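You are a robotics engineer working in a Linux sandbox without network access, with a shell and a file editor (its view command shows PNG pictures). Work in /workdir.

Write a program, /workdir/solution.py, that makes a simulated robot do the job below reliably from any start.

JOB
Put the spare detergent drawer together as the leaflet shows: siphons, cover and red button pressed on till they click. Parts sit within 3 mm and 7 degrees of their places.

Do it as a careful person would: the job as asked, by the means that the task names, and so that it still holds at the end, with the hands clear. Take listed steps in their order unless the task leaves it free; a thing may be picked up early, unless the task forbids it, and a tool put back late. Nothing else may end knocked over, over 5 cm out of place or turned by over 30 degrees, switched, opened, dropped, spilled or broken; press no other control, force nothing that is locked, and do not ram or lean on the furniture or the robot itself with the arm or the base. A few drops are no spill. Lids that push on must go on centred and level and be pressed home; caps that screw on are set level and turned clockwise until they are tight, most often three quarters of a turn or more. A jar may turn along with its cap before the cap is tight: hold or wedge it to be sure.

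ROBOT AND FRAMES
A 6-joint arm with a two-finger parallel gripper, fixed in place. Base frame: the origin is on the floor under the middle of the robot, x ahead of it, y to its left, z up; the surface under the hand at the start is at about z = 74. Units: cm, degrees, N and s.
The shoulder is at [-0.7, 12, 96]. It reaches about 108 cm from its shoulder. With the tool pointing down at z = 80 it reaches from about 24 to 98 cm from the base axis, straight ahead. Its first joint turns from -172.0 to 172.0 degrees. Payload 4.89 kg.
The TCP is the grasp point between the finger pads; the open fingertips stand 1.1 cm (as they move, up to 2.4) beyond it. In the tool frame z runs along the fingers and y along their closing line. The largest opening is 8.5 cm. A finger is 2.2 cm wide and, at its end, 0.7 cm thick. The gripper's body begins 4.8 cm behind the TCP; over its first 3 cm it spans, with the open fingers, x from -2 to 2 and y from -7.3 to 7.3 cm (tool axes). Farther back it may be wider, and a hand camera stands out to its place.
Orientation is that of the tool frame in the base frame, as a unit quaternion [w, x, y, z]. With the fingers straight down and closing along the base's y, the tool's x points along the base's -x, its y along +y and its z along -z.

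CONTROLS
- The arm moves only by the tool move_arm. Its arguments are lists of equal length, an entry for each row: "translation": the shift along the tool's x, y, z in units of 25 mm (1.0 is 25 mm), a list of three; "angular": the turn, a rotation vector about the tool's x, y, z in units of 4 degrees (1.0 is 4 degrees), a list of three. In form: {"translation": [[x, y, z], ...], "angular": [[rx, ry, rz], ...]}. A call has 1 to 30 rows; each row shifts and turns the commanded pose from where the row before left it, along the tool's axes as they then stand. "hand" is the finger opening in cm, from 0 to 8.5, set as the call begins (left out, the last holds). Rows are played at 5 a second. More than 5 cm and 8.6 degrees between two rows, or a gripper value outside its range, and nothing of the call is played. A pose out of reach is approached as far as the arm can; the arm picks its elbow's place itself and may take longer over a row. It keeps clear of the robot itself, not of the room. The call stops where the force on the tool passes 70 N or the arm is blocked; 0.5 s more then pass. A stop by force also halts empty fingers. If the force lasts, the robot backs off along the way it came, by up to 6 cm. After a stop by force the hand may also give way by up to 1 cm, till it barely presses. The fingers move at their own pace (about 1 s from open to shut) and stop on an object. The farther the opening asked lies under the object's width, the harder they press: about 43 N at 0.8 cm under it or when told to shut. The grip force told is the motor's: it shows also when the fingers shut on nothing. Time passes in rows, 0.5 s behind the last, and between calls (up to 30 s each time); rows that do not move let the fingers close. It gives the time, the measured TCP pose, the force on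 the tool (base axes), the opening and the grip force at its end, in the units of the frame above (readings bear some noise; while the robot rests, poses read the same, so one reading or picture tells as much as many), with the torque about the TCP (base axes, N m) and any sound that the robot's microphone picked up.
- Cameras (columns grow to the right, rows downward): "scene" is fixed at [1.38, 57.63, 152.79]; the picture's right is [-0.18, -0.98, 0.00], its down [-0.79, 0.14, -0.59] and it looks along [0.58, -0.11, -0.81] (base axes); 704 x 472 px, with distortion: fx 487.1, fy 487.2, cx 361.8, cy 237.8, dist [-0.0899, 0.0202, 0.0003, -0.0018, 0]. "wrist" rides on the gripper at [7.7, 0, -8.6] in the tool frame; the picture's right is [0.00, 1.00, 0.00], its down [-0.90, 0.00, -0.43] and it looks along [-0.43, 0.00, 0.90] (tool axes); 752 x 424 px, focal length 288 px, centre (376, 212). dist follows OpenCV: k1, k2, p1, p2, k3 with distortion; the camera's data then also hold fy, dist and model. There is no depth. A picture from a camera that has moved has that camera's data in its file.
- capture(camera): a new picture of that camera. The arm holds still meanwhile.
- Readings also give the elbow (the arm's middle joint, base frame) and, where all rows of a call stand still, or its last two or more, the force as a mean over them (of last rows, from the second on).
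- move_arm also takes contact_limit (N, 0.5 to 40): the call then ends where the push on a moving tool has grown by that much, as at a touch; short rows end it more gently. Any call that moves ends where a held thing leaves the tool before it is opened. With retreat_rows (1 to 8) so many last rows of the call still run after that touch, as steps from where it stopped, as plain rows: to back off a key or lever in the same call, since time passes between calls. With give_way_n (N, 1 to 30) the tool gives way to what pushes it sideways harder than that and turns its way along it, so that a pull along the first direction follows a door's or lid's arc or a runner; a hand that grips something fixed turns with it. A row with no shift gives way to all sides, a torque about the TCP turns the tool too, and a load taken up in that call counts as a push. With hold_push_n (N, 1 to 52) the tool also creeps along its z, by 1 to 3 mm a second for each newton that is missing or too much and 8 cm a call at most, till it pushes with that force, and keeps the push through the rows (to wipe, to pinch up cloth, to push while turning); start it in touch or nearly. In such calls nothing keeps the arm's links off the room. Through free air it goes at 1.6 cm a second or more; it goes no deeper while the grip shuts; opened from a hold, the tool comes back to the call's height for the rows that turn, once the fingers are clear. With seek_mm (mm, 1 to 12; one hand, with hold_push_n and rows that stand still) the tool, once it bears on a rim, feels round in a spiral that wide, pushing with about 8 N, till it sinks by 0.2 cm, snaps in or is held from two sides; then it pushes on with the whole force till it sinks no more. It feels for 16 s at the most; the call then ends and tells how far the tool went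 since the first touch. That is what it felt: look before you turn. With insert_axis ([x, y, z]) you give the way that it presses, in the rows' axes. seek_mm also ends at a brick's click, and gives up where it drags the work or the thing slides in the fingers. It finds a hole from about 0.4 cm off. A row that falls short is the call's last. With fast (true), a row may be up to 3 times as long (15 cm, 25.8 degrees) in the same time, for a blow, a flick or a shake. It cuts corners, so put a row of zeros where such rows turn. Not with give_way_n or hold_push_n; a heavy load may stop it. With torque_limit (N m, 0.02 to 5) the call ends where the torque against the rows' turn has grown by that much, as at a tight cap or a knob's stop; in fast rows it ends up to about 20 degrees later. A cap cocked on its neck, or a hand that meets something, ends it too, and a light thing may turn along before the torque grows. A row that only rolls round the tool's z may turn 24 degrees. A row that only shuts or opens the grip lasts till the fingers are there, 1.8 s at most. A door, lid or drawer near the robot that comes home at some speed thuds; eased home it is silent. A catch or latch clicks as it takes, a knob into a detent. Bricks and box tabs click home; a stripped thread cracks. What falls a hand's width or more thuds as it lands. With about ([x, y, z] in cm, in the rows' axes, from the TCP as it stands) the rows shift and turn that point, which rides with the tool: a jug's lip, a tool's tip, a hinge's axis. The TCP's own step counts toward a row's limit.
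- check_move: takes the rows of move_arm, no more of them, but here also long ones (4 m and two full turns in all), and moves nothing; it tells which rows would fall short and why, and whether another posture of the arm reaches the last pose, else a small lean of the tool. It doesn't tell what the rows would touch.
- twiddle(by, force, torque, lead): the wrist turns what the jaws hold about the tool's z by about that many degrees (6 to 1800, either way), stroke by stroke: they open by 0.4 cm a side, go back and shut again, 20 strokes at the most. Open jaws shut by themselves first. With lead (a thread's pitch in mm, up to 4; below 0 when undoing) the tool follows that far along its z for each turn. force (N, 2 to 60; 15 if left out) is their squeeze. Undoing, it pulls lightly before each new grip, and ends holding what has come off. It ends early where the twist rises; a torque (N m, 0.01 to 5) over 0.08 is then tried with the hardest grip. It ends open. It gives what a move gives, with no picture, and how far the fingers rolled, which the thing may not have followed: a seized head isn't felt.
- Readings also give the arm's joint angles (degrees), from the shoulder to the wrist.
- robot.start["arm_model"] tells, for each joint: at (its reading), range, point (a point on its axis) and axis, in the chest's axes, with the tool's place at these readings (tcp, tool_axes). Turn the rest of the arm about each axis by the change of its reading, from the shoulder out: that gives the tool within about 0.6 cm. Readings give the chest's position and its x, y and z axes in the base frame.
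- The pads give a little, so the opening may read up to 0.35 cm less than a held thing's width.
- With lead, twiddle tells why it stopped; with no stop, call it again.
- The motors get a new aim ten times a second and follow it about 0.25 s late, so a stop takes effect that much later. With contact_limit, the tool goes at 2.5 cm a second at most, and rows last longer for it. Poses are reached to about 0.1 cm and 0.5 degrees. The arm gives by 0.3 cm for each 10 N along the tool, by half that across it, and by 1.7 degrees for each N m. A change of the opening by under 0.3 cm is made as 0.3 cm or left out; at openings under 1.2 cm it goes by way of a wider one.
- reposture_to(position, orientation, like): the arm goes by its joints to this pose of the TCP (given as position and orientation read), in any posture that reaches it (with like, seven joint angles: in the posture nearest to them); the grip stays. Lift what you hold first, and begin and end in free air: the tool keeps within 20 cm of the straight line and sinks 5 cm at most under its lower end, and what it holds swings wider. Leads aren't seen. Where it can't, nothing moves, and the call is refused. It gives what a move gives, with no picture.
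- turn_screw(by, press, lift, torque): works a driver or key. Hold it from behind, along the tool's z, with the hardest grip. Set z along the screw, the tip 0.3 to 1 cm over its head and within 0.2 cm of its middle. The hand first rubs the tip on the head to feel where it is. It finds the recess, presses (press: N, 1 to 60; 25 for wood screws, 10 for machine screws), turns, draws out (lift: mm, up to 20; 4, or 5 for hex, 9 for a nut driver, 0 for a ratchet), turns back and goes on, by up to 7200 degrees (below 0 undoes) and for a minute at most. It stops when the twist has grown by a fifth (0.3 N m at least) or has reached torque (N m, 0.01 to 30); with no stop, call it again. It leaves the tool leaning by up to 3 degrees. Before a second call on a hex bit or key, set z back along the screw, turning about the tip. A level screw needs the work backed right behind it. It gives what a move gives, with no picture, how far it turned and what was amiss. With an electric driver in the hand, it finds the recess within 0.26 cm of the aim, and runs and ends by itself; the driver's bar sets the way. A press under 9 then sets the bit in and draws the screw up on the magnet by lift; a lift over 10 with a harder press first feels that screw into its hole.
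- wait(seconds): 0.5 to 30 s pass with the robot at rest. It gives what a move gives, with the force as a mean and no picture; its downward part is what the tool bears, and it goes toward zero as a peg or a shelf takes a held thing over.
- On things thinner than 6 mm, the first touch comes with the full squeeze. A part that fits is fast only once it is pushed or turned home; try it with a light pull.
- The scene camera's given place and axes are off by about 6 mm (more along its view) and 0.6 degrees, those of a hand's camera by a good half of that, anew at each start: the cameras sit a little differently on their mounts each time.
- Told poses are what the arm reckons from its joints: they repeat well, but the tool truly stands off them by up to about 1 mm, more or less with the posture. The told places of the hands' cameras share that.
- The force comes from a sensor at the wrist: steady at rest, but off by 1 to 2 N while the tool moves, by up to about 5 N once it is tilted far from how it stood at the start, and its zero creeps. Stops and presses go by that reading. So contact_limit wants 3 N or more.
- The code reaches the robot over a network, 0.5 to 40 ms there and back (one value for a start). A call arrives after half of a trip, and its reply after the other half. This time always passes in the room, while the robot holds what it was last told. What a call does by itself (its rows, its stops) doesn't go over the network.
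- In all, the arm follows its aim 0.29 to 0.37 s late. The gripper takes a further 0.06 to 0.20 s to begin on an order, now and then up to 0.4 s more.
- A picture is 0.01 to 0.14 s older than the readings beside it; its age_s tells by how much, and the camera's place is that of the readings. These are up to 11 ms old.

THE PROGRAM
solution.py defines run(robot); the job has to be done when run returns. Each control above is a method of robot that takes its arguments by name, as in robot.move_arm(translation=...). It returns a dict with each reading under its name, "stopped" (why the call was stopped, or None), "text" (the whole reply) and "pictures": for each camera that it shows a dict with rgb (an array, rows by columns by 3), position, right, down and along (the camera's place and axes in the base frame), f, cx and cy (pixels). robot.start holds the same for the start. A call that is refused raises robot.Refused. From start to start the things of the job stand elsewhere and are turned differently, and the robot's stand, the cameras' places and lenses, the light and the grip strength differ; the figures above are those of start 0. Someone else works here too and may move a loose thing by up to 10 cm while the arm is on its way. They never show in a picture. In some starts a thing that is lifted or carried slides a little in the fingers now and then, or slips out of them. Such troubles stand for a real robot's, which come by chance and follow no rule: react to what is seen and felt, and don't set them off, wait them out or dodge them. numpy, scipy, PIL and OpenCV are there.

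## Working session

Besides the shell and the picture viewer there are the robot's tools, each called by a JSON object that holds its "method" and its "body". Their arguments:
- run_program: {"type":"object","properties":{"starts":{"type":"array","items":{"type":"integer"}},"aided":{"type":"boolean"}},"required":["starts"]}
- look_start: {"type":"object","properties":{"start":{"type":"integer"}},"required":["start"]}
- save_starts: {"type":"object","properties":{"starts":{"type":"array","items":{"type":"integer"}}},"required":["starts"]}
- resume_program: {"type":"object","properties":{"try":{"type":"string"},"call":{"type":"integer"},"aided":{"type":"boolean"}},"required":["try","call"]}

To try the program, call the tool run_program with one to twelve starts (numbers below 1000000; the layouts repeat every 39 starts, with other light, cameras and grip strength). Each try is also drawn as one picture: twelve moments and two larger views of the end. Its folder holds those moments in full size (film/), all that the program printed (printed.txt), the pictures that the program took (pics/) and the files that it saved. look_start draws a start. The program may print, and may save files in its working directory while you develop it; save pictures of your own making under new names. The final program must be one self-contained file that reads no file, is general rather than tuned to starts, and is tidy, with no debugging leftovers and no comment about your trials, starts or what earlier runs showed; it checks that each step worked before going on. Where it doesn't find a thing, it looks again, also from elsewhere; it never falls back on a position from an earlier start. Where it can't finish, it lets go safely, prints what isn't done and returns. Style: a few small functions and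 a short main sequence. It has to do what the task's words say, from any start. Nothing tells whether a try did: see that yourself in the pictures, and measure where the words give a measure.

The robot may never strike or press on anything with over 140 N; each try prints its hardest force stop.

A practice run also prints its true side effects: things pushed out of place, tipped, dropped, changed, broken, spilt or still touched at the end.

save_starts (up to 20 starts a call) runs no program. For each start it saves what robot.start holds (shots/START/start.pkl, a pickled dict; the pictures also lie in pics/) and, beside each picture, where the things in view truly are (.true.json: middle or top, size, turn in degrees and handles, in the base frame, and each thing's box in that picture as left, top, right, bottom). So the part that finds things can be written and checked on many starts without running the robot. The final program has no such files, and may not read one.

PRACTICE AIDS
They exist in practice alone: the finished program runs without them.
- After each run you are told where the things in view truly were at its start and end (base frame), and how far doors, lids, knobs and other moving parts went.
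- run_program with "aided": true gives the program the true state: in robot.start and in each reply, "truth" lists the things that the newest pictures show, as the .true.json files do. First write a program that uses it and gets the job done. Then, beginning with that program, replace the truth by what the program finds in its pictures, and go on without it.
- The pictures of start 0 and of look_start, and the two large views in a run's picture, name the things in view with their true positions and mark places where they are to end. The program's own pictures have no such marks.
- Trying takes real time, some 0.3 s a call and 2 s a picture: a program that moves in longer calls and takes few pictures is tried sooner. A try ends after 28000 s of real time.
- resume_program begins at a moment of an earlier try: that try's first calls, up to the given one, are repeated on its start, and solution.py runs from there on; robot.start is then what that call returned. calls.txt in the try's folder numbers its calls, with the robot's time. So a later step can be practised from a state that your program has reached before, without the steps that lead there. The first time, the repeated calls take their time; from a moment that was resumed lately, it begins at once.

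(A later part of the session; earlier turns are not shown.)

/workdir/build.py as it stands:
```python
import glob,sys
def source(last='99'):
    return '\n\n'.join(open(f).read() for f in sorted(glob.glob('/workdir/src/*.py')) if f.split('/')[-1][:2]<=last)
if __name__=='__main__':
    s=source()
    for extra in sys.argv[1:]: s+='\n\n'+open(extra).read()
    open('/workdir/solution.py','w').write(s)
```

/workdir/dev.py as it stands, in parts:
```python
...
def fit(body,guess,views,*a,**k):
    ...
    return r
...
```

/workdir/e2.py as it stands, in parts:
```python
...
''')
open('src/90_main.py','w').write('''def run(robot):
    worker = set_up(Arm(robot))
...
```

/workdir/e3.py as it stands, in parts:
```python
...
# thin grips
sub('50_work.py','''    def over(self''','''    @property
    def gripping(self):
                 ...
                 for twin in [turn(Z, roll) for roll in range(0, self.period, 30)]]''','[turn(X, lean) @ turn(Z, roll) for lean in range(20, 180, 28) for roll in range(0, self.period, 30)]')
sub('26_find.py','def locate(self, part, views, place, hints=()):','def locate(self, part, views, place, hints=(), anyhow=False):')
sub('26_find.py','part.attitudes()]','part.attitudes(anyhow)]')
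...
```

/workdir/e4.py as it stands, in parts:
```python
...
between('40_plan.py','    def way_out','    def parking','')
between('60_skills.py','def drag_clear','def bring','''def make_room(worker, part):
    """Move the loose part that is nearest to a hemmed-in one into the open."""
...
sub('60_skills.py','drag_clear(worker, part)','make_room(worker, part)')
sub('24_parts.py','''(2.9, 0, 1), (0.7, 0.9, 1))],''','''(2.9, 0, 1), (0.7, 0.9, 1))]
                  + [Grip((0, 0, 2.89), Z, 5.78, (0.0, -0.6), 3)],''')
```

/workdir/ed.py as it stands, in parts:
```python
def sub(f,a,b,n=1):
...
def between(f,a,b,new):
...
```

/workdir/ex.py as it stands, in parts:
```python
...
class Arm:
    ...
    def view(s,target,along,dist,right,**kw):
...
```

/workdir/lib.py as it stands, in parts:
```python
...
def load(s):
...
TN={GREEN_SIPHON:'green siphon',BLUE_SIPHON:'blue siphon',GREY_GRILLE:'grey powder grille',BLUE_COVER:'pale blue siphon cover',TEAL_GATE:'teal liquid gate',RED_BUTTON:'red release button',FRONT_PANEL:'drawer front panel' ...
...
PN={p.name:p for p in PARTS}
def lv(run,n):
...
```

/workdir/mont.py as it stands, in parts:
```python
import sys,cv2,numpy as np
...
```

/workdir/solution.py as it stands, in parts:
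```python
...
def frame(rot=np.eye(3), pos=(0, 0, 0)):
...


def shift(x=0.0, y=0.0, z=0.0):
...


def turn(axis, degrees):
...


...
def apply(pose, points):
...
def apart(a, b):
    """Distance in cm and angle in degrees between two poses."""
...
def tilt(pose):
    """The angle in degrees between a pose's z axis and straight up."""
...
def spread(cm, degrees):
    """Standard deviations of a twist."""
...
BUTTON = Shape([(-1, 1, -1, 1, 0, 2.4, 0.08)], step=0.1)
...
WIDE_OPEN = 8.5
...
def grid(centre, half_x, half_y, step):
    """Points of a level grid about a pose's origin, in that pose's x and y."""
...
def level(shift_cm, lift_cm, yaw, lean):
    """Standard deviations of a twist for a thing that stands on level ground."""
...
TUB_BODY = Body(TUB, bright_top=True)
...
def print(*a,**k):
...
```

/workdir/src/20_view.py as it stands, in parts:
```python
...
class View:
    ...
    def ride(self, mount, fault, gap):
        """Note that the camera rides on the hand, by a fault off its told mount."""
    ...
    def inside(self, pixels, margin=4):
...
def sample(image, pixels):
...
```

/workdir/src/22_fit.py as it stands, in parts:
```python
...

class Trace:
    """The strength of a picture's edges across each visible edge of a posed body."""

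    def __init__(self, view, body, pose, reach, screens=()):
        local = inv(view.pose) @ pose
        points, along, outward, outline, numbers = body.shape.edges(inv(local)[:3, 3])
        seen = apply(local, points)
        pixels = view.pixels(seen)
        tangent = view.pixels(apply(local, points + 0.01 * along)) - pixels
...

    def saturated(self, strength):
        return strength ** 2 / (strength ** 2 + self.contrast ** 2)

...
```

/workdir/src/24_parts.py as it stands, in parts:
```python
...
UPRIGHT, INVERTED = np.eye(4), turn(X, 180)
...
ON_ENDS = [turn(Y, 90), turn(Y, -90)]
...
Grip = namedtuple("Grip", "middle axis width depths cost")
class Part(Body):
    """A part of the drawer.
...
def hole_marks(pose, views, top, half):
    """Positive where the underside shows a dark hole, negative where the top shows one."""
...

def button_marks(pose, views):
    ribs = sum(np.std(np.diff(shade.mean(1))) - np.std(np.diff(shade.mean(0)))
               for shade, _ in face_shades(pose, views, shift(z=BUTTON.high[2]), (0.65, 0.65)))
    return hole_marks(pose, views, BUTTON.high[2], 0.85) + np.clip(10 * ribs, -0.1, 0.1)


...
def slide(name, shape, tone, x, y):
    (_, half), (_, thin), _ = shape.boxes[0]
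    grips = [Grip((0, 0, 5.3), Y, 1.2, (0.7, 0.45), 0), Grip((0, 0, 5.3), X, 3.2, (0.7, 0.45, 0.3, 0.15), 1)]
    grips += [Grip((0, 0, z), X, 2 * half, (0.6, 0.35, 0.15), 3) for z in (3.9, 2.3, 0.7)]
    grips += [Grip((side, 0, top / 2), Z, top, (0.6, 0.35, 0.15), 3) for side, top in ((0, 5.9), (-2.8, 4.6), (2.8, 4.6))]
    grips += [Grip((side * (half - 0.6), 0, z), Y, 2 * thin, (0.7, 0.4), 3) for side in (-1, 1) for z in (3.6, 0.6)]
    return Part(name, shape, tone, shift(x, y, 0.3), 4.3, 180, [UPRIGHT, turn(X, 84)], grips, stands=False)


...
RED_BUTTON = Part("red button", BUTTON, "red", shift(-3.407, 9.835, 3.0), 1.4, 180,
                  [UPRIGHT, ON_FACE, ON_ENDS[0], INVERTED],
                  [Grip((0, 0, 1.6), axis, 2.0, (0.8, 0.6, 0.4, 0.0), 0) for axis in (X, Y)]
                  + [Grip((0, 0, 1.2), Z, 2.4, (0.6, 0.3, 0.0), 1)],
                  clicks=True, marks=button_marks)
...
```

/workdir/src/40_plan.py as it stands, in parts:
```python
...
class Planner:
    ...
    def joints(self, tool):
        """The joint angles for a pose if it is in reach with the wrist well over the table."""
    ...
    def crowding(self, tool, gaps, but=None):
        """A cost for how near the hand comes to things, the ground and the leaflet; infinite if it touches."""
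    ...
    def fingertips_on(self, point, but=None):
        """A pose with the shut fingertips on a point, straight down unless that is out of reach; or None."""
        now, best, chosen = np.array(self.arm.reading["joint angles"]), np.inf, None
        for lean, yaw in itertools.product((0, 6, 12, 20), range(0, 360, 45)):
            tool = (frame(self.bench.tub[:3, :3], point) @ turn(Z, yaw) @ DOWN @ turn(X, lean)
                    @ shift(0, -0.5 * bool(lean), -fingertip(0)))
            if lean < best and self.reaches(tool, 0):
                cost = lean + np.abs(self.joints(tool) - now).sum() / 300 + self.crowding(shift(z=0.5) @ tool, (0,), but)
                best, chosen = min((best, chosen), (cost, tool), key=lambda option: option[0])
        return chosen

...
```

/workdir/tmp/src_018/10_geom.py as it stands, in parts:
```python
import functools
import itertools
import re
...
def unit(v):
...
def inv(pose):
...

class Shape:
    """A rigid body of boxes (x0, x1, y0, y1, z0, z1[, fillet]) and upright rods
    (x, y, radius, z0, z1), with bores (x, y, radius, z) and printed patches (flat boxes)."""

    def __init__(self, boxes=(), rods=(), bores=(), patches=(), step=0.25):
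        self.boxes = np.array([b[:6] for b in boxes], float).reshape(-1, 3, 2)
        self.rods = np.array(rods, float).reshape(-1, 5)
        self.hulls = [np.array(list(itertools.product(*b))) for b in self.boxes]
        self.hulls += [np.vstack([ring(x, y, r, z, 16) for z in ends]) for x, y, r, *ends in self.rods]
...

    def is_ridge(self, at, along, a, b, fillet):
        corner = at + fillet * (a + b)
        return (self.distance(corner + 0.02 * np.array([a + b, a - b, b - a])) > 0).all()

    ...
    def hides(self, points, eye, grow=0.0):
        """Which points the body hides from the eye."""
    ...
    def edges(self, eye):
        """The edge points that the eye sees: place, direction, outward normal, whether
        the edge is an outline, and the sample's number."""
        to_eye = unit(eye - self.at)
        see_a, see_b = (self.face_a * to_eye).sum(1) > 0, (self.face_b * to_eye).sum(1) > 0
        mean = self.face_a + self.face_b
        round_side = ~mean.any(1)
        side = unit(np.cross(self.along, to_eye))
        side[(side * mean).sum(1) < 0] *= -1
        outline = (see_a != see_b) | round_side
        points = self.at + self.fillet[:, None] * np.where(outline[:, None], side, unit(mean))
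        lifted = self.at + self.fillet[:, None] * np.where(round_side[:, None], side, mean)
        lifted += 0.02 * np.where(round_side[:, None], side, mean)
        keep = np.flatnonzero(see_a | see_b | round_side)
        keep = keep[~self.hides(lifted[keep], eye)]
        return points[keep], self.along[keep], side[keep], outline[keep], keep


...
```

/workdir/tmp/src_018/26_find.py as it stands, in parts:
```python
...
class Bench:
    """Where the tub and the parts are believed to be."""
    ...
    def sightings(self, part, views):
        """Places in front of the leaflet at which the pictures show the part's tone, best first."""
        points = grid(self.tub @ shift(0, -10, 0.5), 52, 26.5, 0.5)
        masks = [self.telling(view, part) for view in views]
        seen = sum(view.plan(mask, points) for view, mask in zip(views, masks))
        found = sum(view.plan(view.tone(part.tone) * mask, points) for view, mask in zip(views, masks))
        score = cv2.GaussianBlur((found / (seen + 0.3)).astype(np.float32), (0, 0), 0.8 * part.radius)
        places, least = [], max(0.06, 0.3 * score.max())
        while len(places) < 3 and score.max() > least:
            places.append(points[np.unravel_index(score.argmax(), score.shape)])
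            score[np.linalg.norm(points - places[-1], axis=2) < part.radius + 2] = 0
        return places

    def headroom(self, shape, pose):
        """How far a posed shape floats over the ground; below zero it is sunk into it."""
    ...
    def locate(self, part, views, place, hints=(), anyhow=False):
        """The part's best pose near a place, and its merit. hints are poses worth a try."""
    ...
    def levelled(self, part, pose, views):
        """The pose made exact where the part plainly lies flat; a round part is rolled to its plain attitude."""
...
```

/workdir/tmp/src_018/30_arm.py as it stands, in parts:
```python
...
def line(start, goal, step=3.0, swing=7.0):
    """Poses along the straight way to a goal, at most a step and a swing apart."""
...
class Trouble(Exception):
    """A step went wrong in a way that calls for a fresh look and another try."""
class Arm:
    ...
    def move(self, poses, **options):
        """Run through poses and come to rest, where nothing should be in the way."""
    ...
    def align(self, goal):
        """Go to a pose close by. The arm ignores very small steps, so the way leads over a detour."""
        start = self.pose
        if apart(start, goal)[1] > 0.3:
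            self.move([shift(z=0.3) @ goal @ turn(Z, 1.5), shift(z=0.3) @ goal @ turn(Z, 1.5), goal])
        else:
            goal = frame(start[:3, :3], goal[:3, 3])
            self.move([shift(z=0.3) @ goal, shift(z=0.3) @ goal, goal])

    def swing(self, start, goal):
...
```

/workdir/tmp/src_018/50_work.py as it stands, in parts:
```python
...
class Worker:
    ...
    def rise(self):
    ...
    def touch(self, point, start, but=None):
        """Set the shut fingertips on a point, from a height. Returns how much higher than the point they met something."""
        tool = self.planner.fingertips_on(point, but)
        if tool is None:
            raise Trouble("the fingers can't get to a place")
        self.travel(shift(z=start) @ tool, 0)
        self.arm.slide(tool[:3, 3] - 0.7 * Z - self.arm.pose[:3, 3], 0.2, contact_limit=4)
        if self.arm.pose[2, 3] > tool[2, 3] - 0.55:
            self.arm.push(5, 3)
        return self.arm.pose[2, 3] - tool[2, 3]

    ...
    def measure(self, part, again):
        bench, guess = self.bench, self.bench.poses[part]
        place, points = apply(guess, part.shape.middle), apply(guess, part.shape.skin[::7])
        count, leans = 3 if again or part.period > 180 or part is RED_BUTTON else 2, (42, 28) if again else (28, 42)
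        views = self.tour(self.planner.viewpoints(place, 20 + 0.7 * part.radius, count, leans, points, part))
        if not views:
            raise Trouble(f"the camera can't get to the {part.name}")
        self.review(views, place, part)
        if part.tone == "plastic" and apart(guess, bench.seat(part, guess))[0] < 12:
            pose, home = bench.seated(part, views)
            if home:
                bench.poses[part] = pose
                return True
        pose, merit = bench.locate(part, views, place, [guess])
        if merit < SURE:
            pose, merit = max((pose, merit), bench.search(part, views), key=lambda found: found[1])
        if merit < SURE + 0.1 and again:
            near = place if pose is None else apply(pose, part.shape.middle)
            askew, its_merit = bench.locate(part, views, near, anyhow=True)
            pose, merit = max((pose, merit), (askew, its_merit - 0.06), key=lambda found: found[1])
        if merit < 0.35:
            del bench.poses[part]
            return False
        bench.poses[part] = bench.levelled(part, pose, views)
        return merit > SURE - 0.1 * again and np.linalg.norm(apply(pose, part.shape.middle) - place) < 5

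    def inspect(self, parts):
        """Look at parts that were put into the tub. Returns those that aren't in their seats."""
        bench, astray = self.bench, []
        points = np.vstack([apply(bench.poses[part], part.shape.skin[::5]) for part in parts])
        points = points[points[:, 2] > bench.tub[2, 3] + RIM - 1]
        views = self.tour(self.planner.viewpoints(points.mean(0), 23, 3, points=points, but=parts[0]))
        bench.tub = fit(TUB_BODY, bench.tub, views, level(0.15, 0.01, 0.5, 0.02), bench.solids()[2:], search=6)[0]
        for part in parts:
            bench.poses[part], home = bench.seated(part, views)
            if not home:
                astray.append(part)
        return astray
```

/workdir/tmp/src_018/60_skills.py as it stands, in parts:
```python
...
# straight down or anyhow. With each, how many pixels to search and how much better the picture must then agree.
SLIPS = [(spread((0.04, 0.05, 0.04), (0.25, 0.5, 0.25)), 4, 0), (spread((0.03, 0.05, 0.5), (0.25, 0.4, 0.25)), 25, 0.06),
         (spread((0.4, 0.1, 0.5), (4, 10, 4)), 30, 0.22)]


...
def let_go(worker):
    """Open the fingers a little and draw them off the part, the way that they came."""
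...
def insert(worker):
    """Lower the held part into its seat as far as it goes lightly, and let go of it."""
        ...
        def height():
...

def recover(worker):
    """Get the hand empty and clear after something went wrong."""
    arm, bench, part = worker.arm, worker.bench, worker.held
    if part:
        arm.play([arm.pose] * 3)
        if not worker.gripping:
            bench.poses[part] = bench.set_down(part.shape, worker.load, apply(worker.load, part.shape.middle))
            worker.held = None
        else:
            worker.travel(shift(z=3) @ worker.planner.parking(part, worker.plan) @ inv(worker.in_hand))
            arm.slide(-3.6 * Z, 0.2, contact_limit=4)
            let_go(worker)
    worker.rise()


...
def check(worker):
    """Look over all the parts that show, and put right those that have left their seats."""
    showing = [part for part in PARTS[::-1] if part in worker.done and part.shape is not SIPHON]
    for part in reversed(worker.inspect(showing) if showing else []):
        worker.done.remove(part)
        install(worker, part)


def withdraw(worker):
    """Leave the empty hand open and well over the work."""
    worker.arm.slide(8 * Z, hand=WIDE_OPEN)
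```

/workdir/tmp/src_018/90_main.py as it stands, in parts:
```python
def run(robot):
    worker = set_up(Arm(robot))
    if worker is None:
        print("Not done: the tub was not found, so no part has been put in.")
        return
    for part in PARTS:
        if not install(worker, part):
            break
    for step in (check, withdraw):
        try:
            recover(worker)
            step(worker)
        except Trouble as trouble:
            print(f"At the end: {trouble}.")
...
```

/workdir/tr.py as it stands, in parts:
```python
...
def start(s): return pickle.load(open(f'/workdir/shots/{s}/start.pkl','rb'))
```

```bash
cd /workdir && cat t33.py; echo ------; cat t22.py; echo ------; cat lib.py; echo -----; cat lg.sh; ls t*.py | tr '\n' ' '
```

```text
from lib import *
import re,collections
# regression of close-up locating on recorded views
R=collections.defaultdict(list)
for run in sorted(d.split('/')[-1] for d in glob.glob('runs/018*')):
    L=open(f'runs/{run}/log.txt').read().split('\n'); ns=[]
    for i,l in enumerate(L):
        m=re.match(r'\s+#(\d+) picture',l)
        if m: ns.append(int(m[1]))
        elif l[:1].isupper(): ns=[]
        m=re.match(r'  locate (.*?) (\d\.\d\d) ',l)
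        if m and (L[i+1].startswith('  plan') or run.endswith('28')) and len(ns)>1 and m[1] not in('front panel','grey grille'):
            part=PN[m[1]]; V=[lv(run,n) for n in ns[-(3 if part is RED_BUTTON else 2):]]; d=V[-1].d
            if d['poses'] is None or part.name not in d['poses']: continue
            b=Bench(d['tub']); b.poses={PN[k]:x for k,x in d['poses'].items()}; g=b.poses[part]; t=d['truth'][TN[part]]
            pose,merit=b.locate(part,V,apply(g,part.shape.middle),[g])
            if pose is None: continue
            pose=b.levelled(part,pose,V)
            R[part.name].append((run,merit,*(apply(pose,part.shape.middle)-t['centre']),abs(tilt(pose)-t['tilt']))); ns=[]
for k,o in R.items():
    runs=np.array([x[0] for x in o]); o=np.array([x[1:] for x in o])
    print(k,len(o),'merit',np.percentile(o[:,0],[0,10,50]).round(2),'xy',np.percentile(np.hypot(o[:,1],o[:,2]),[50,90,100]).round(2),'z',np.percentile(o[:,3],[0,50,100]).round(2),'tilt',np.percentile(o[:,4],[50,90,100]).round(1))
------
from lib import *
def state(run,n):
    n=[k for k in pics(run) if k>=n][0]; d=lv(run,n).d; s=run.split('start')[1]
    st=pickle.load(open(f'shots/{s}/start.pkl','rb')); arm=Arm(Fake(st)); w=Worker(arm,d['tub']); w.bench.poses={PN[k]:v for k,v in d['poses'].items()}; return w
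def show(w,r):
    return r and f'w{r.width} lean {180-tilt(r.source@r.grasp):.0f}->{180-tilt(r.target@r.grasp):.0f} tip {apply(r.grasp,(0,0,fingertip(r.width))).round(1)} to {apply(inv(w.bench.tub),r.target[:3,3]).round(1)}'
if __name__=='__main__':
    w=state('016_start10',36); print({p.name:apply(inv(w.bench.tub)@x,p.shape.middle).round(1).tolist() for p,x in w.bench.poses.items()})
    p=w.planner.next_move(GREEN_SIPHON,w.bench.poses[GREEN_SIPHON]); print(show(w,p))
    for k in np.arange(0,4.1,1): print(k,w.planner.crowding(shift(z=k)@p.source@p.grasp,(3.4,),GREEN_SIPHON))
    w=state('016_start13',275); part=RED_BUTTON; print({p.name:apply(inv(w.bench.tub)@x,p.shape.middle).round(1).tolist() for p,x in w.bench.poses.items()})
    for yaw in range(0,360,90):
        t=w.bench.tub@part.seat@shift(z=0.95+fingertip(2))@turn(Z,yaw)@DOWN
        print(yaw,t[:3,3],w.arm.chain.solve(t),w.arm.chain.solve(shift(z=9)@t),w.planner.crowding(t,(2,2.7),part))
    print(w.arm.chain.limits)
------
import sys,glob,pickle,json
sys.path.insert(0,'/workdir')
for _f in sorted(glob.glob('/workdir/src/*.py')):
    exec(compile(open(_f).read(),_f,'exec'))
from mont import mont
np.set_printoptions(precision=3,suppress=True,linewidth=150)

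class Fake:
    def __init__(s,st): s.start=st
def load(s):
    d=sorted(glob.glob(f'/workdir/runs/*_start{s}/rec.pkl'))[-1]
    st,rec=pickle.load(open(d,'rb')); arm=Arm(Fake(st)); V={}; T={t['name']:t for t in st['truth']}
    for tag,p,r in rec:
        if p is None: continue
        V[tag]=View(p,arm.gain).ride(arm.mount,arm.fault,r['finger_gap'])
        if arm.gain is None: arm.gain=V[tag].gain
        T.update({t['name']:t for t in r['truth']})
    return st,arm,V,T
def draw(view,items,k=2,crop=None):
    im=np.clip(view.rgb[...,::-1]*255,0,255).astype(np.uint8); im=cv2.resize(im,None,fx=k,fy=k,interpolation=cv2.INTER_CUBIC); allp=[]
    for n,(shape,pose) in enumerate(items):
        pts=shape.edges(apply(inv(pose),view.pose[:3,3]))[0]; px=(view.project(apply(pose,pts))+0.5)*k-0.5; allp.append(px)
        for p in np.clip(px,-1e4,1e4): cv2.circle(im,(int(p[0]*8),int(p[1]*8)),6,[(0,0,255),(0,255,0),(255,0,255),(0,255,255)][n%4],-1,cv2.LINE_AA,3)
    if crop:
        c=np.vstack(allp[:1]).mean(0) if len(allp[0]) else np.array([0,0]); im=cv2.getRectSubPix(im,(crop,crop),tuple(float(x) for x in c))
    return im
S14=[0,1,2,3,4,5,7,8,9,11,14,16,18,21]
TN={GREEN_SIPHON:'green siphon',BLUE_SIPHON:'blue siphon',GREY_GRILLE:'grey powder grille',BLUE_COVER:'pale blue siphon cover',TEAL_GATE:'teal liquid gate',RED_BUTTON:'red release button',FRONT_PANEL:'drawer front panel',GEL_INSERT:'yellow gel insert'}
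def cmp(part,pose,T):
    if pose is None: return 'NONE'
    t=T[TN[part]]; c=apply(pose,part.shape.middle)-t['centre']-np.array([0,0,0.15])
    tilt=np.degrees(np.arccos(np.clip(pose[2,2],-1,1))); yaw=np.degrees(np.arctan2(pose[1,0],pose[0,0]))
    return 'd %.2f dz %.2f tilt %3.0f/%3.0f dyaw %4.0f'%(np.linalg.norm(c[:2]),c[2],tilt,t.get('tilt',0),(yaw-t['yaw']+part.period/2)%part.period-part.period/2)
PN={p.name:p for p in PARTS}
def lv(run,n):
    d=pickle.load(open(f'/workdir/runs/{run}/v{n:03d}.pkl','rb'))
    v=View(d['pic'],d['gain']).ride(d['mount'],d['fault'],d['gap']); v.d=d; return v
def fits(run):
    f=open(f'/workdir/runs/{run}/fits.pkl','rb'); out=[]
    while True:
        try: out.append(pickle.load(f))
        except EOFError: return out
def pics(run): return sorted(int(f.split('/v')[-1][:-4]) for f in glob.glob(f'/workdir/runs/{run}/v[0-9]*.pkl'))
-----
#!/bin/bash
# lg.sh run from to [width]: log between two patterns, without pictures and travel rows
awk -v a="$2" -v b="$3" 'index($0,a){p=1} p&&b!=""&&index($0,b){exit} p' runs/$1/log.txt | grep -v "picture$" | grep -v "hand': 8.5}" | grep -v "listcomp" | sed 's/stopped in row \([0-9]*\): the force on the tool changed.*/touch r\1/; s/fit\[sense_load\].*//; s/{.contact_limit.: \([0-9]*\)}/cl\1/; s/{.hand.: \([0-9.]\{1,4\}\)[0-9]*}/h\1/' | grep -v '^ *$' | cut -c1-${4:-150}
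t1.py t10.py t11.py t12.py t13.py t14.py t15.py t16.py t17.py t18.py t19.py t2.py t20.py t21.py t22.py t23.py t24.py t25.py t26.py t27.py t28.py t29.py t3.py t30.py t31.py t32.py t33.py t34.py t35.py t4.py t5.py t6.py t7.py t8.py t9.py tr.py 
```

```bash
cd /workdir && rm -rf tmp/src_020 && cp -r src tmp/src_020 && cat > tmp/e1.py <<'EOF'
import sys; sys.path.insert(0,'/workdir')
from ed import *
sub('24_parts.py','''def button_marks(pose, views):
    ribs''','''def button_marks(pose, views):
    """Positive where the button's ribs are on its top and its hole is underneath."""
    ribs''')
sub('24_parts.py','''    return hole_marks(pose, views, BUTTON.high[2], 0.85) + np.clip(10 * ribs, -0.1, 0.1)''',
'''    return 0.14 * np.tanh((hole_marks(pose, views, BUTTON.high[2], 0.85) + np.clip(10 * ribs, -0.1, 0.1)) / 0.14)''')
sub('24_parts.py','''    grips += [Grip((side, 0, top / 2), Z, top, (0.6, 0.35, 0.15), 3) for side, top in ((0, 5.9), (-2.8, 4.6), (2.8, 4.6))]''',
'''    grips += [Grip((side, 0, top / 2), Z, top, (0.6, 0.35, 0.15), 3)
              for side, top in ((0, 5.9), (-2.8, 4.6), (2.8, 4.6))]''')
sub('24_parts.py','''[UPRIGHT, turn(X, 84)], grips, stands=False)''','''[UPRIGHT, turn(X, 84), INVERTED], grips, stands=False)''')
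sub('30_arm.py','''        if apart(start, goal)[1] > 0.3:
            self.move([shift(z=0.3) @ goal @ turn(Z, 1.5), shift(z=0.3) @ goal @ turn(Z, 1.5), goal])
        else:
            goal = frame(start[:3, :3], goal[:3, 3])
            self.move([shift(z=0.3) @ goal, shift(z=0.3) @ goal, goal])
''','''        turning = apart(start, goal)[1] > 0.3
        goal = goal if turning else frame(start[:3, :3], goal[:3, 3])
        detour = shift(z=0.3) @ goal @ turn(Z, 1.5 * turning)
        self.move(line(start, detour) + [detour, goal])
''')
sub('26_find.py','''        points = grid(self.tub @ shift(0, -10, 0.5), 52, 26.5, 0.5)
''','''        half = 26.5 if part.tone == "plastic" else 30
        points = grid(self.tub @ shift(0, 16.5 - half, 0.5), 52, half, 0.5)
''')
sub('50_work.py','''        bench.tub = fit(TUB_BODY, bench.tub, views, level(0.15, 0.01, 0.5, 0.02)''','''        if not views:
            raise Trouble("the camera can't get to the tub")
        bench.tub = fit(TUB_BODY, bench.tub, views, level(0.15, 0.01, 0.5, 0.02)''')
sub('60_skills.py','''    showing = [part for''','''    recover(worker)
    showing = [part for''')
between('60_skills.py','def withdraw(worker):',None,'''def withdraw(worker):
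    """Set down whatever is still held, and leave the hand open and well over the work."""
    if worker.held and worker.gripping:
        worker.arm.slide(-(worker.bench.headroom(worker.held.shape, worker.load) + 0.6) * Z, 0.3, contact_limit=4)
        let_go(worker)
    worker.rise()
    worker.arm.slide(8 * Z, hand=WIDE_OPEN)
''')
sub('90_main.py','''    for step in (check, withdraw):
        try:
            recover(worker)
            step(worker)''','''    for step in (check, recover, withdraw):
        try:
            step(worker)''')
EOF
python tmp/e1.py && awk 'length>120{print FILENAME": "FNR": "length}' src/*.py; python build.py dev.py && python -m pyflakes solution.py 2>&1 | head; cat > t36.py <<'EOF'
from lib import *
import re,collections
# regression of locating on recorded views, for chosen parts
R=collections.defaultdict(list)
for run in sorted(d.split('/')[-1] for d in glob.glob('runs/01[89]*')+glob.glob('runs/020*')):
    L=open(f'runs/{run}/log.txt').read().split('\n'); ns=[]; seen=0
    for i,l in enumerate(L):
        m=re.match(r'\s+#(\d+) picture',l)
        if m: ns.append(int(m[1]))
        elif l[:1].isupper(): ns=[]
        m=re.match(r'  locate (.*?) (\d\.\d\d) ',l)
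        if m and L[i+1].startswith('  plan') and len(ns)>1 and m[1] in sys.argv[1:] and seen<4:
            part=PN[m[1]]; V=[lv(run,n) for n in ns[-(3 if part is RED_BUTTON else 2):]]; d=V[-1].d
            if d['poses'] is None or part.name not in d['poses']: continue
            b=Bench(d['tub']); b.poses={PN[k]:x for k,x in d['poses'].items()}; g=b.poses[part]; t=d['truth'][TN[part]]
            pose,merit=b.locate(part,V,apply(g,part.shape.middle),[g])
            if pose is None: continue
            pose=b.levelled(part,pose,V); seen+=1
            R[part.name].append((run,merit,*(apply(pose,part.shape.middle)-t['centre']),abs(tilt(pose)-t['tilt'])))
            if R[part.name][-1][-1]>8: print('BAD',run,ns[-1],part.name,round(merit,2),round(tilt(pose)),t['tilt'],flush=True)
            ns=[]
for k,o in R.items():
    runs=np.array([x[0] for x in o]); o=np.array([x[1:] for x in o])
    print(k,len(o),'merit',np.percentile(o[:,0],[0,10,50]).round(2),'xy',np.percentile(np.hypot(o[:,1],o[:,2]),[50,90,100]).round(2),'z',np.percentile(o[:,3],[0,50,100]).round(2),'tilt',np.percentile(o[:,4],[50,90,100]).round(1))
EOF
(timeout 550 python t36.py "red button" > tmp/r1.txt 2>&1 &) ; timeout 550 python t36.py "grey grille" "teal gate"; sleep 5; cat tmp/r1.txt
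```

```text
src/40_plan.py: 170: 121
src/50_work.py: 55: 123
src/60_skills.py: 7: 121
python3.13: No module named pyflakes
BAD 020_start35 234 grey grille 0.62 20 88
BAD 020_start35 241 grey grille 0.59 19 88
BAD 020_start35 260 grey grille 0.57 19 90
grey grille 46 merit [0.48 0.57 0.64] xy [0.07 0.18 0.61] z [-0.08  0.07  0.3 ] tilt [ 0.6  2.  71.2]
teal gate 35 merit [0.69 0.73 0.76] xy [0.08 0.16 0.19] z [-0.13  0.07  0.2 ] tilt [0.3 2.  2. ]
```

```bash
cd /workdir && sleep 20; cat tmp/r1.txt; python sm.py 020; cat t21.py; python t21.py 020_start35:234 020_start35:241
```

```text
020_start10 setup: green@34:KdKd[66 INJ]KdKIp* blue@122:KdKI[154 INJ]KdKIp* grey@204:KI[216 INJ]KdKI cover@273:KI[289 INJ]p* teal@301:KI[312 INJ]KI red@349:KI[364 INJ]G[373 fingers can't get at red but]G[381 fingers can't get at red but]K[397 fingers missed red button]...G[472 fingers can't get at red but]...K[531 fingers missed red button] front@531:KI[546 INJ]KIs yello@579:KI[590 INJ]KdK[627 DROP]KI end 662
020_start17 setup: green@28:KdK[59 DROP]KdKIp* blue@110:Kd[124 DROP]Kd[138 INJ]KdKIp* grey@194:KI[206 INJ][279 grey grille is not to be see]...KdKI cover@686:KI[699 INJ]KIp* teal@727:KI[738 INJ]KI red@775:K[784 red button has moved]KI[806 INJ]p* front@820:KI[834 INJ]Kd[850 DROP]Kd[872 DROP]K[887 DROP]KdK[922 fingers met something over f]KdKd[960 DROP]KdKI yello@1022:KI[1033 INJ]KdKI end 1097
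020_start20 setup: green@28:KdKI[59 INJ]KdKIp* blue@108:KdKd[140 INJ]KdKdKIp* grey@217:KI[229 INJ]KdKdKI cover@304:KI[316 INJ]KIp* teal@346:K[356 INJ]KdKdKdKI red@452:KI[468 INJ]p* front@482:KI[496 INJ]KdKI yello@557:K[567 INJ]KI end 603
020_start22 setup: green@28:KdKI[59 INJ]GKd[77 INJ]G[82 fingers can't get at green s]... blue@130:KdKd[161 INJ]KdKIp* grey@216:KI[228 INJ] cover@239:KIp* teal@267:KI[278 INJ]KdKI red@326:Kd[340 INJ]KIp* front@373:Kd[388 INJ]KdKIs yello@448:KI[459 INJ]KdKdKdK[535 DROP]KI end 571
020_start24 setup: green@28:KdKI[60 INJ]p* blue@71:KdKI[104 INJ]p* grey@115:KI[127 INJ]KI cover@165:KI[178 INJ]p* teal@190:KI[202 INJ] red@214:K[228 INJ]KdKIp* front@283:KI[298 INJ]KdKdKdKI yello@404:KI[416 INJ]KdKdKI end 497
020_start26 setup: green@28:KdK[58 INJ]KdKIp* blue@115:KdKd[148 INJ][205 blue siphon is not to be see]... grey@935:KI[947 INJ][1021 grey grille is not to be see]... cover@2142:KI[2154 INJ]KIp* teal@2184:KI[2195 INJ]KdKdKI red@2269:K[2283 INJ]KIp* front@2315:K[2328 INJ]KIs yello@2359:K[2369 INJ]KI end 2405
020_start33 setup: green@34:KdKI[65 INJ]KdKdKIp* blue@135:KdKd[168 INJ]GKd[194 INJ]KdKIp* grey@244:KI[256 DROP]Kd[277 a move was refused (row 1 st]KI cover@315:KI[328 INJ]p* teal@341:KI[354 INJ]KdKI red@407:Kd[421 INJ]KdKIp* front@477:K[491 DROP]KdKI yello@545:K[555 INJ]KI end 592
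020_start35 setup: green@28:KdKI[61 INJ]KdKdKIp* blue@129:KdKd[161 INJ]KdKIp* grey@217:KI[229 INJ]K[237 grey grille has moved]K[247 fingers missed grey grille]KdKI cover@305:KI[318 INJ]p* teal@329:KI[341 INJ] red@353:K[367 INJ]KIp* front@400:KI[417 INJ] yello@431:KI[443 INJ] end 463
from lib import *
ims=[]
for a in sys.argv[1:]:
    run,n=a.split(':'); ns=[k for k in pics(run) if k>=int(n)]
    for k in ns[:2]: ims.append(np.clip(lv(run,k).rgb[:340,130:620,::-1]*300,0,255).astype(np.uint8))
mont(ims,'tmp/a.png',4 if len(ims)!=6 else 3,1)
```

View /workdir/tmp/a.png

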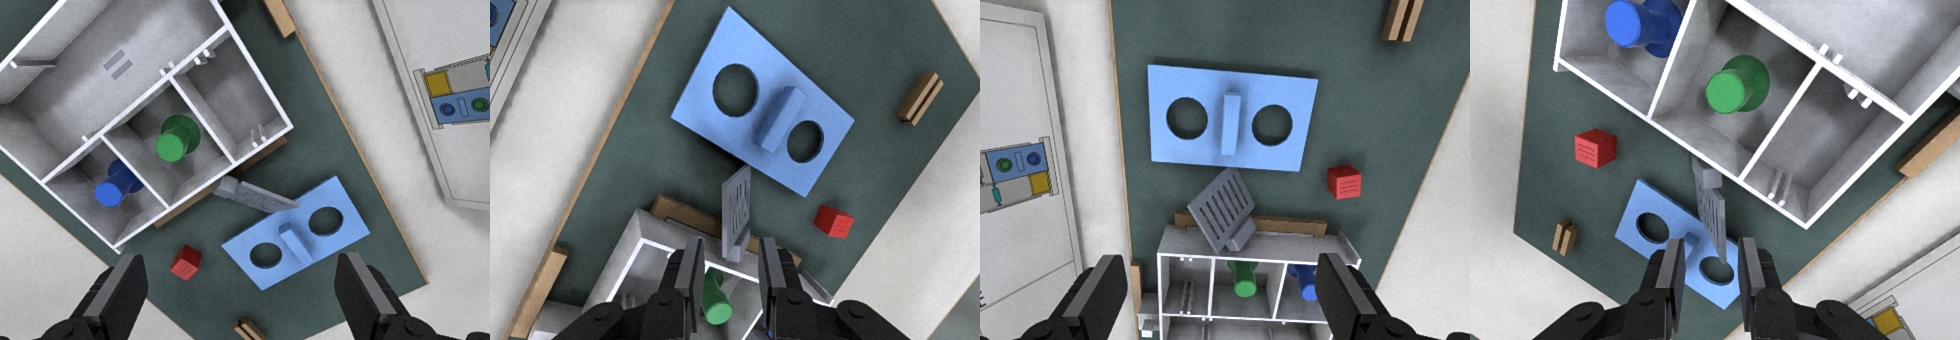

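```bash
cd /workdir && cat tmp/r1.txt; pgrep -af t36; ./lg.sh 020_start35 "#229" "#270" 170 | grep -v "^   #" 
```

```text
7775 timeout 550 python t36.py red button
TROUBLE INJECTED: the held thing left the tool
  locate front panel 0.34 [11.23  4.8   1.22] tilt 86.0 yaw 20 vs truth [35.32 -8.31 -2.12] tilt 0
  fit[seated] grey grille share 0.18 moved [-0.1  -0.22 -0.15] [ 1.2 -1.7  0. ] vs truth [-1.98  7.18  0.27] tilt 88
  locate grey grille 0.62 [9.71 3.35 2.83] tilt 20.3 yaw -146 vs truth [ 0.43  0.44 -0.01] tilt 88
  plan grey grille w1.2 open 2.6 lean 20->0 tip [-0.55  0.    4.6 ] side [0.04 0.35 0.94] to [3.05 6.12 0.45]
PICK grey grille
  fit[pick] grey grille share 0.30 moved [ 0.21  0.5  -0.16] [ 0.6 -0.5 -1.5] vs truth [ 0.15 -0.01 -0.  ] tilt 88
TROUBLE the grey grille has moved
  fit[seated] grey grille share 0.27 moved [-0.11  0.11  0.3 ] [0.6 0.5 0.2] vs truth [-2.31  7.    0.71] tilt 88
  locate grey grille 0.59 [9.77 3.23 3.14] tilt 19.3 yaw -149 vs truth [0.38 0.31 0.3 ] tilt 88
  plan grey grille w1.2 open 2.6 lean 19->0 tip [0.  0.  4.6] side [0.02 0.33 0.94] to [3.05 6.12 0.45]
PICK grey grille
  fit[pick] grey grille share 0.37 moved [ 0.22 -0.18  0.07] [-0.2  0.8  2.3] vs truth [0.17 0.55 0.3 ] tilt 88
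TROUBLE the fingers missed the grey grille
  fit[seated] grey grille share 0.26 moved [-0.14 -0.25 -0.14] [ 1.7 -1.5 -0.6] vs truth [-2.02  6.9   0.08] tilt 90
  locate grey grille 0.56 [9.87 2.96 3.18] tilt 20.0 yaw -147 vs truth [ 0.17 -0.25  0.15] tilt 90
  locate grey grille 0.47 [9.82 2.99 3.55] tilt 22.2 yaw -150 vs truth [ 0.15 -0.2   0.52] tilt 90
  fit[seated] grey grille share 0.23 moved [-0.06 -0.1  -0.12] [ 0.8  1.3 -2.2] vs truth [-2.32  6.92  0.09] tilt 90
  locate grey grille 0.51 [9.96 3.15 3.17] tilt 20.6 yaw -143 vs truth [ 0.37 -0.18  0.13] tilt 90
  locate grey grille 0.55 [9.39 3.24 3.13] tilt 12.7 yaw -155 vs truth [0.02 0.29 0.1 ] tilt 90
  locate grey grille 0.82 [9.68 3.14 3.1 ] tilt 90.0 yaw 122 vs truth [0.16 0.01 0.06] tilt 90
  plan grey grille None
  plan grey grille None
  plan grey grille None
  plan grey grille w4.6 open 6.0 lean 6->6 tip [2.22 0.16 2.3 ] side [-0.  0.  1.] to [ 18.95 -24.91   1.95]
PICK grey grille
  fit[pick] grey grille share 0.79 moved [-0.01 -0.02  0.03] [-0.1 -0.1  0.2] vs truth [0.12 0.   0.06] tilt 90
PUT_DOWN
  in hand [-0.01 -0.03 -0.03] [-0.2  0.   0.2] vs truth [ 0.06 -0.03  0.06] tilt 89
```

```bash
cd /workdir && cat > tmp/e2.py <<'EOF'
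import sys; sys.path.insert(0,'/workdir')
from ed import *
sub('24_parts.py','''    return Part(name, shape, tone, shift(x, y, 0.3), 4.3, 180, [UPRIGHT, turn(X, 84), INVERTED], grips, stands=False)''',
'''    on_edge = [INVERTED, ON_ENDS[0]]
    return Part(name, shape, tone, shift(x, y, 0.3), 4.3, 180, [UPRIGHT, turn(X, 84)] + on_edge, grips,
                awkward=on_edge, stands=False)''')
sub('40_plan.py','''                cost = lean + np.abs(self.joints(tool) - now).sum() / 300 + self.crowding(shift(z=0.5) @ tool, (0,), but)
''','''                cost = lean + np.abs(self.joints(tool) - now).sum() / 300
                cost += self.crowding(shift(z=0.5) @ tool, (0,), but)
''')
sub('50_work.py','''"""Set the shut fingertips on a point, from a height. Returns how much higher than the point they met something."""''',
'''"""Lower the shut fingertips onto a point from a height. Returns how far over it they met something."""''')
sub('60_skills.py','''SLIPS = [(spread((0.04, 0.05, 0.04), (0.25, 0.5, 0.25)), 4, 0), (spread((0.03, 0.05, 0.5), (0.25, 0.4, 0.25)), 25, 0.06),
''','''SLIPS = [(spread((0.04, 0.05, 0.04), (0.25, 0.5, 0.25)), 4, 0),
         (spread((0.03, 0.05, 0.5), (0.25, 0.4, 0.25)), 25, 0.06),
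''')
EOF
python tmp/e2.py; awk 'length>120{print FILENAME": "FNR": "length}' src/*.py; python build.py
cat > unused.py <<'EOF'
import ast,re,collections
s=open('solution.py').read(); t=ast.parse(s)
names=collections.Counter()
for n in ast.walk(t):
    if isinstance(n,ast.Name) and isinstance(n.ctx,ast.Load): names[n.id]+=1
    if isinstance(n,ast.Attribute) and isinstance(n.ctx,ast.Load): names[n.attr]+=1
for n in ast.walk(t):
    if isinstance(n,(ast.FunctionDef,ast.ClassDef)) and not names[n.name] and not n.name.startswith('__'): print('unused def',n.name)
    if isinstance(n,ast.Name) and isinstance(n.ctx,ast.Store) and not names[n.id] and n.id!='_': print('unused var',n.id,n.lineno)
    if isinstance(n,ast.Attribute) and isinstance(n.ctx,ast.Store) and not names[n.attr]: print('unused attr',n.attr,n.lineno)
    if isinstance(n,ast.FunctionDef):
        used={m.id for m in ast.walk(n) if isinstance(m,ast.Name) and isinstance(m.ctx,ast.Load)}
        st={m.id for m in ast.walk(n) if isinstance(m,ast.Name) and isinstance(m.ctx,ast.Store)}
        for a in [x.arg for x in n.args.args]+list(st):
            if a not in used and a not in('self','_'): print('unused local',n.name,a)
        if n.end_lineno-n.lineno>28: print('long',n.name,n.end_lineno-n.lineno)
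EOF
python unused.py; sleep 100; cat tmp/r1.txt; pgrep -af t36
```

```text
unused def run
unused local is_ridge along
long __init__ 41
red button 56 merit [0.81 0.84 0.86] xy [0.07 0.12 0.19] z [-0.11  0.02  0.11] tilt [0. 0. 0.]
```

```bash
cd /workdir && cat > tmp/e3.py <<'EOF'
import sys; sys.path.insert(0,'/workdir')
from ed import *
sub('10_geom.py','import functools\n','''"""Puts the spare detergent drawer together in the leaflet's order.

The tub and the parts are found by fitting their shapes to the hand camera's pictures. Each part is stood up if it
lies, lined up over its seat by a picture that shows both, lowered by feel and, if it snaps on, pressed till it clicks.
"""
import functools
''')
sub('10_geom.py','def is_ridge(self, at, along, a, b, fillet):','def is_ridge(self, at, _, a, b, fillet):')
between('22_fit.py','class Trace:','    def saturated','''def in_sight(view, shape, pose, screens):
    """Those of a posed shape's edge samples that a view shows, past the screens and the fingers, and not end on."""
    local = inv(view.pose) @ pose
    edges = shape.edges(inv(local)[:3, 3])
    seen = apply(local, edges.points)
    pixels = view.pixels(seen)
    length = np.linalg.norm(view.pixels(apply(local, edges.points + 0.01 * edges.along)) - pixels, axis=1)
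    keep = view.inside(pixels) & (seen[:, 2] > 3) & (length * seen[:, 2] > 0.0025 * view.f)
    for screen, where in list(screens) + ([(view.fingers, view.tool)] if view.fingers else []):
        eye = apply(inv(where), view.pose[:3, 3])
        keep &= ~screen.hides(apply(inv(where) @ pose, edges.points), eye, 0.05 * (screen is view.fingers))
    return Edges(*(column[keep] for column in edges))


class Trace:
    """The strength of a picture's edges across each visible edge of a posed body."""

    def __init__(self, view, body, pose, reach, screens=()):
        edges = in_sight(view, body.shape, pose, screens)
        self.view, self.points, self.local = view, edges.points, inv(view.pose) @ pose
        self.reach, self.outline, self.contrast = reach, edges.outline, body.contrast
        self.offsets = np.arange(-np.ceil(reach) - 1, np.ceil(reach) + 1.1, 0.5)
        seen = apply(self.local, self.points)
        self.pixels = view.pixels(seen)
        tangent = self.pictured(edges.along)
        normal = tangent[:, ::-1] * (-1, 1)
        normal = normal * self.side_of(edges.outward, normal)
        pull = view.f / seen[:, 2:] * np.c_[normal, -(normal * seen[:, :2]).sum(1) / seen[:, 2]]
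        own = pull @ self.local[:3, :3]
        self.by_body = np.c_[own, np.cross(self.points, own)]
        self.strength = np.zeros((0, len(self.offsets)))
        if len(self.points):
            self.strength = self.measure(body, edges.numbers, tangent, normal)

    def pictured(self, directions):
        """How directions at the samples run in the picture."""
        return unit(self.view.pixels(apply(self.local, self.points + 0.01 * directions)) - self.pixels)

    def side_of(self, directions, normal):
        return np.where((self.pictured(directions) * normal).sum(1) < 0, -1, 1)[:, None]

    def measure(self, body, numbers, tangent, normal):
        """The change of colour at each offset across each sample, where it suits the body's looks."""
        offsets = np.r_[self.offsets[0] - 0.5, self.offsets, self.offsets[-1] + 0.5]
        across = self.pixels[:, None] + offsets[:, None] * normal[:, None]
        profile = sum(sample(self.view.rgb, across + k * tangent[:, None]) for k in (-1.3, 0, 1.3)) / 3
        slope = profile[:, 2:] - profile[:, :-2]
        strength = np.linalg.norm(slope, axis=2)
        if body.filling:
            tone = self.view.tone(body.filling, 1.0 if body.filling == "plastic" else 0.65)
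            inner = [sample(tone, across[:, 1:-1] - k * normal[:, None]) for k in (1.5, 2.5)]
            strength *= 0.15 + 0.85 * np.maximum(*inner)
        if body.bright_top:
            a, b = body.shape.face_a[numbers], body.shape.face_b[numbers]
            top = np.maximum(a[:, 2], b[:, 2]) > 0.7
            falling = -self.side_of(a + b - Z, normal) * slope.sum(2) / np.sqrt(3)
            strength[top] = np.maximum(falling[top], 0)
        return strength

''')
sub('10_geom.py','''class Shape:''','''# Samples on a shape's edges: place, direction, outward normal, whether the edge is an outline, and the sample's number.
Edges = namedtuple("Edges", "points along outward outline numbers")


class Shape:''')
sub('10_geom.py','''        """The edge points that the eye sees: place, direction, outward normal, whether
        the edge is an outline, and the sample's number."""''','''        """The edge samples that the eye sees."""''')
sub('10_geom.py','return points[keep], self.along[keep], side[keep], outline[keep], keep','return Edges(points[keep], self.along[keep], side[keep], outline[keep], keep)')
EOF
python tmp/e3.py; awk 'length>120{print FILENAME": "FNR": "length}' src/*.py; python build.py; python unused.py
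cat > t37.py <<'EOF'
# the refactored edge tracer must give the same fits as the earlier one
import glob,pickle,numpy as np
def ns(d):
    g={}
    for f in sorted(glob.glob(d+'/*.py')): exec(compile(open(f).read(),f,'exec'),g)
    return g
A,B=ns('tmp/src_020'),ns('src'); worst=0
for f in sorted(glob.glob('runs/019_start3[67]/v*.pkl'))[5::6]:
    d=pickle.load(open(f,'rb'))
    if d['tub'] is None: continue
    out=[]
    for g in (A,B):
        v=g['View'](d['pic'],d['gain']).ride(d['mount'],d['fault'],d['gap']); PN={p.name:p for p in g['PARTS']}
        r=[g['fit'](g['TUB_BODY'],d['tub'],[v],g['level'](0.2,0.1,0.5,0.2),search=6)]
        r+=[g['fit'](PN[k],x,[v],g['level'](0.2,0.1,2,1),[(g['TUB'],d['tub'])],search=8) for k,x in d['poses'].items()]
        out.append(np.concatenate([np.r_[p.ravel(),s] for p,s in r]))
    worst=max(worst,np.abs(out[0]-out[1]).max())
print(worst)
EOF
python t37.py; python build.py dev.py
```

```text
unused def run
0
```

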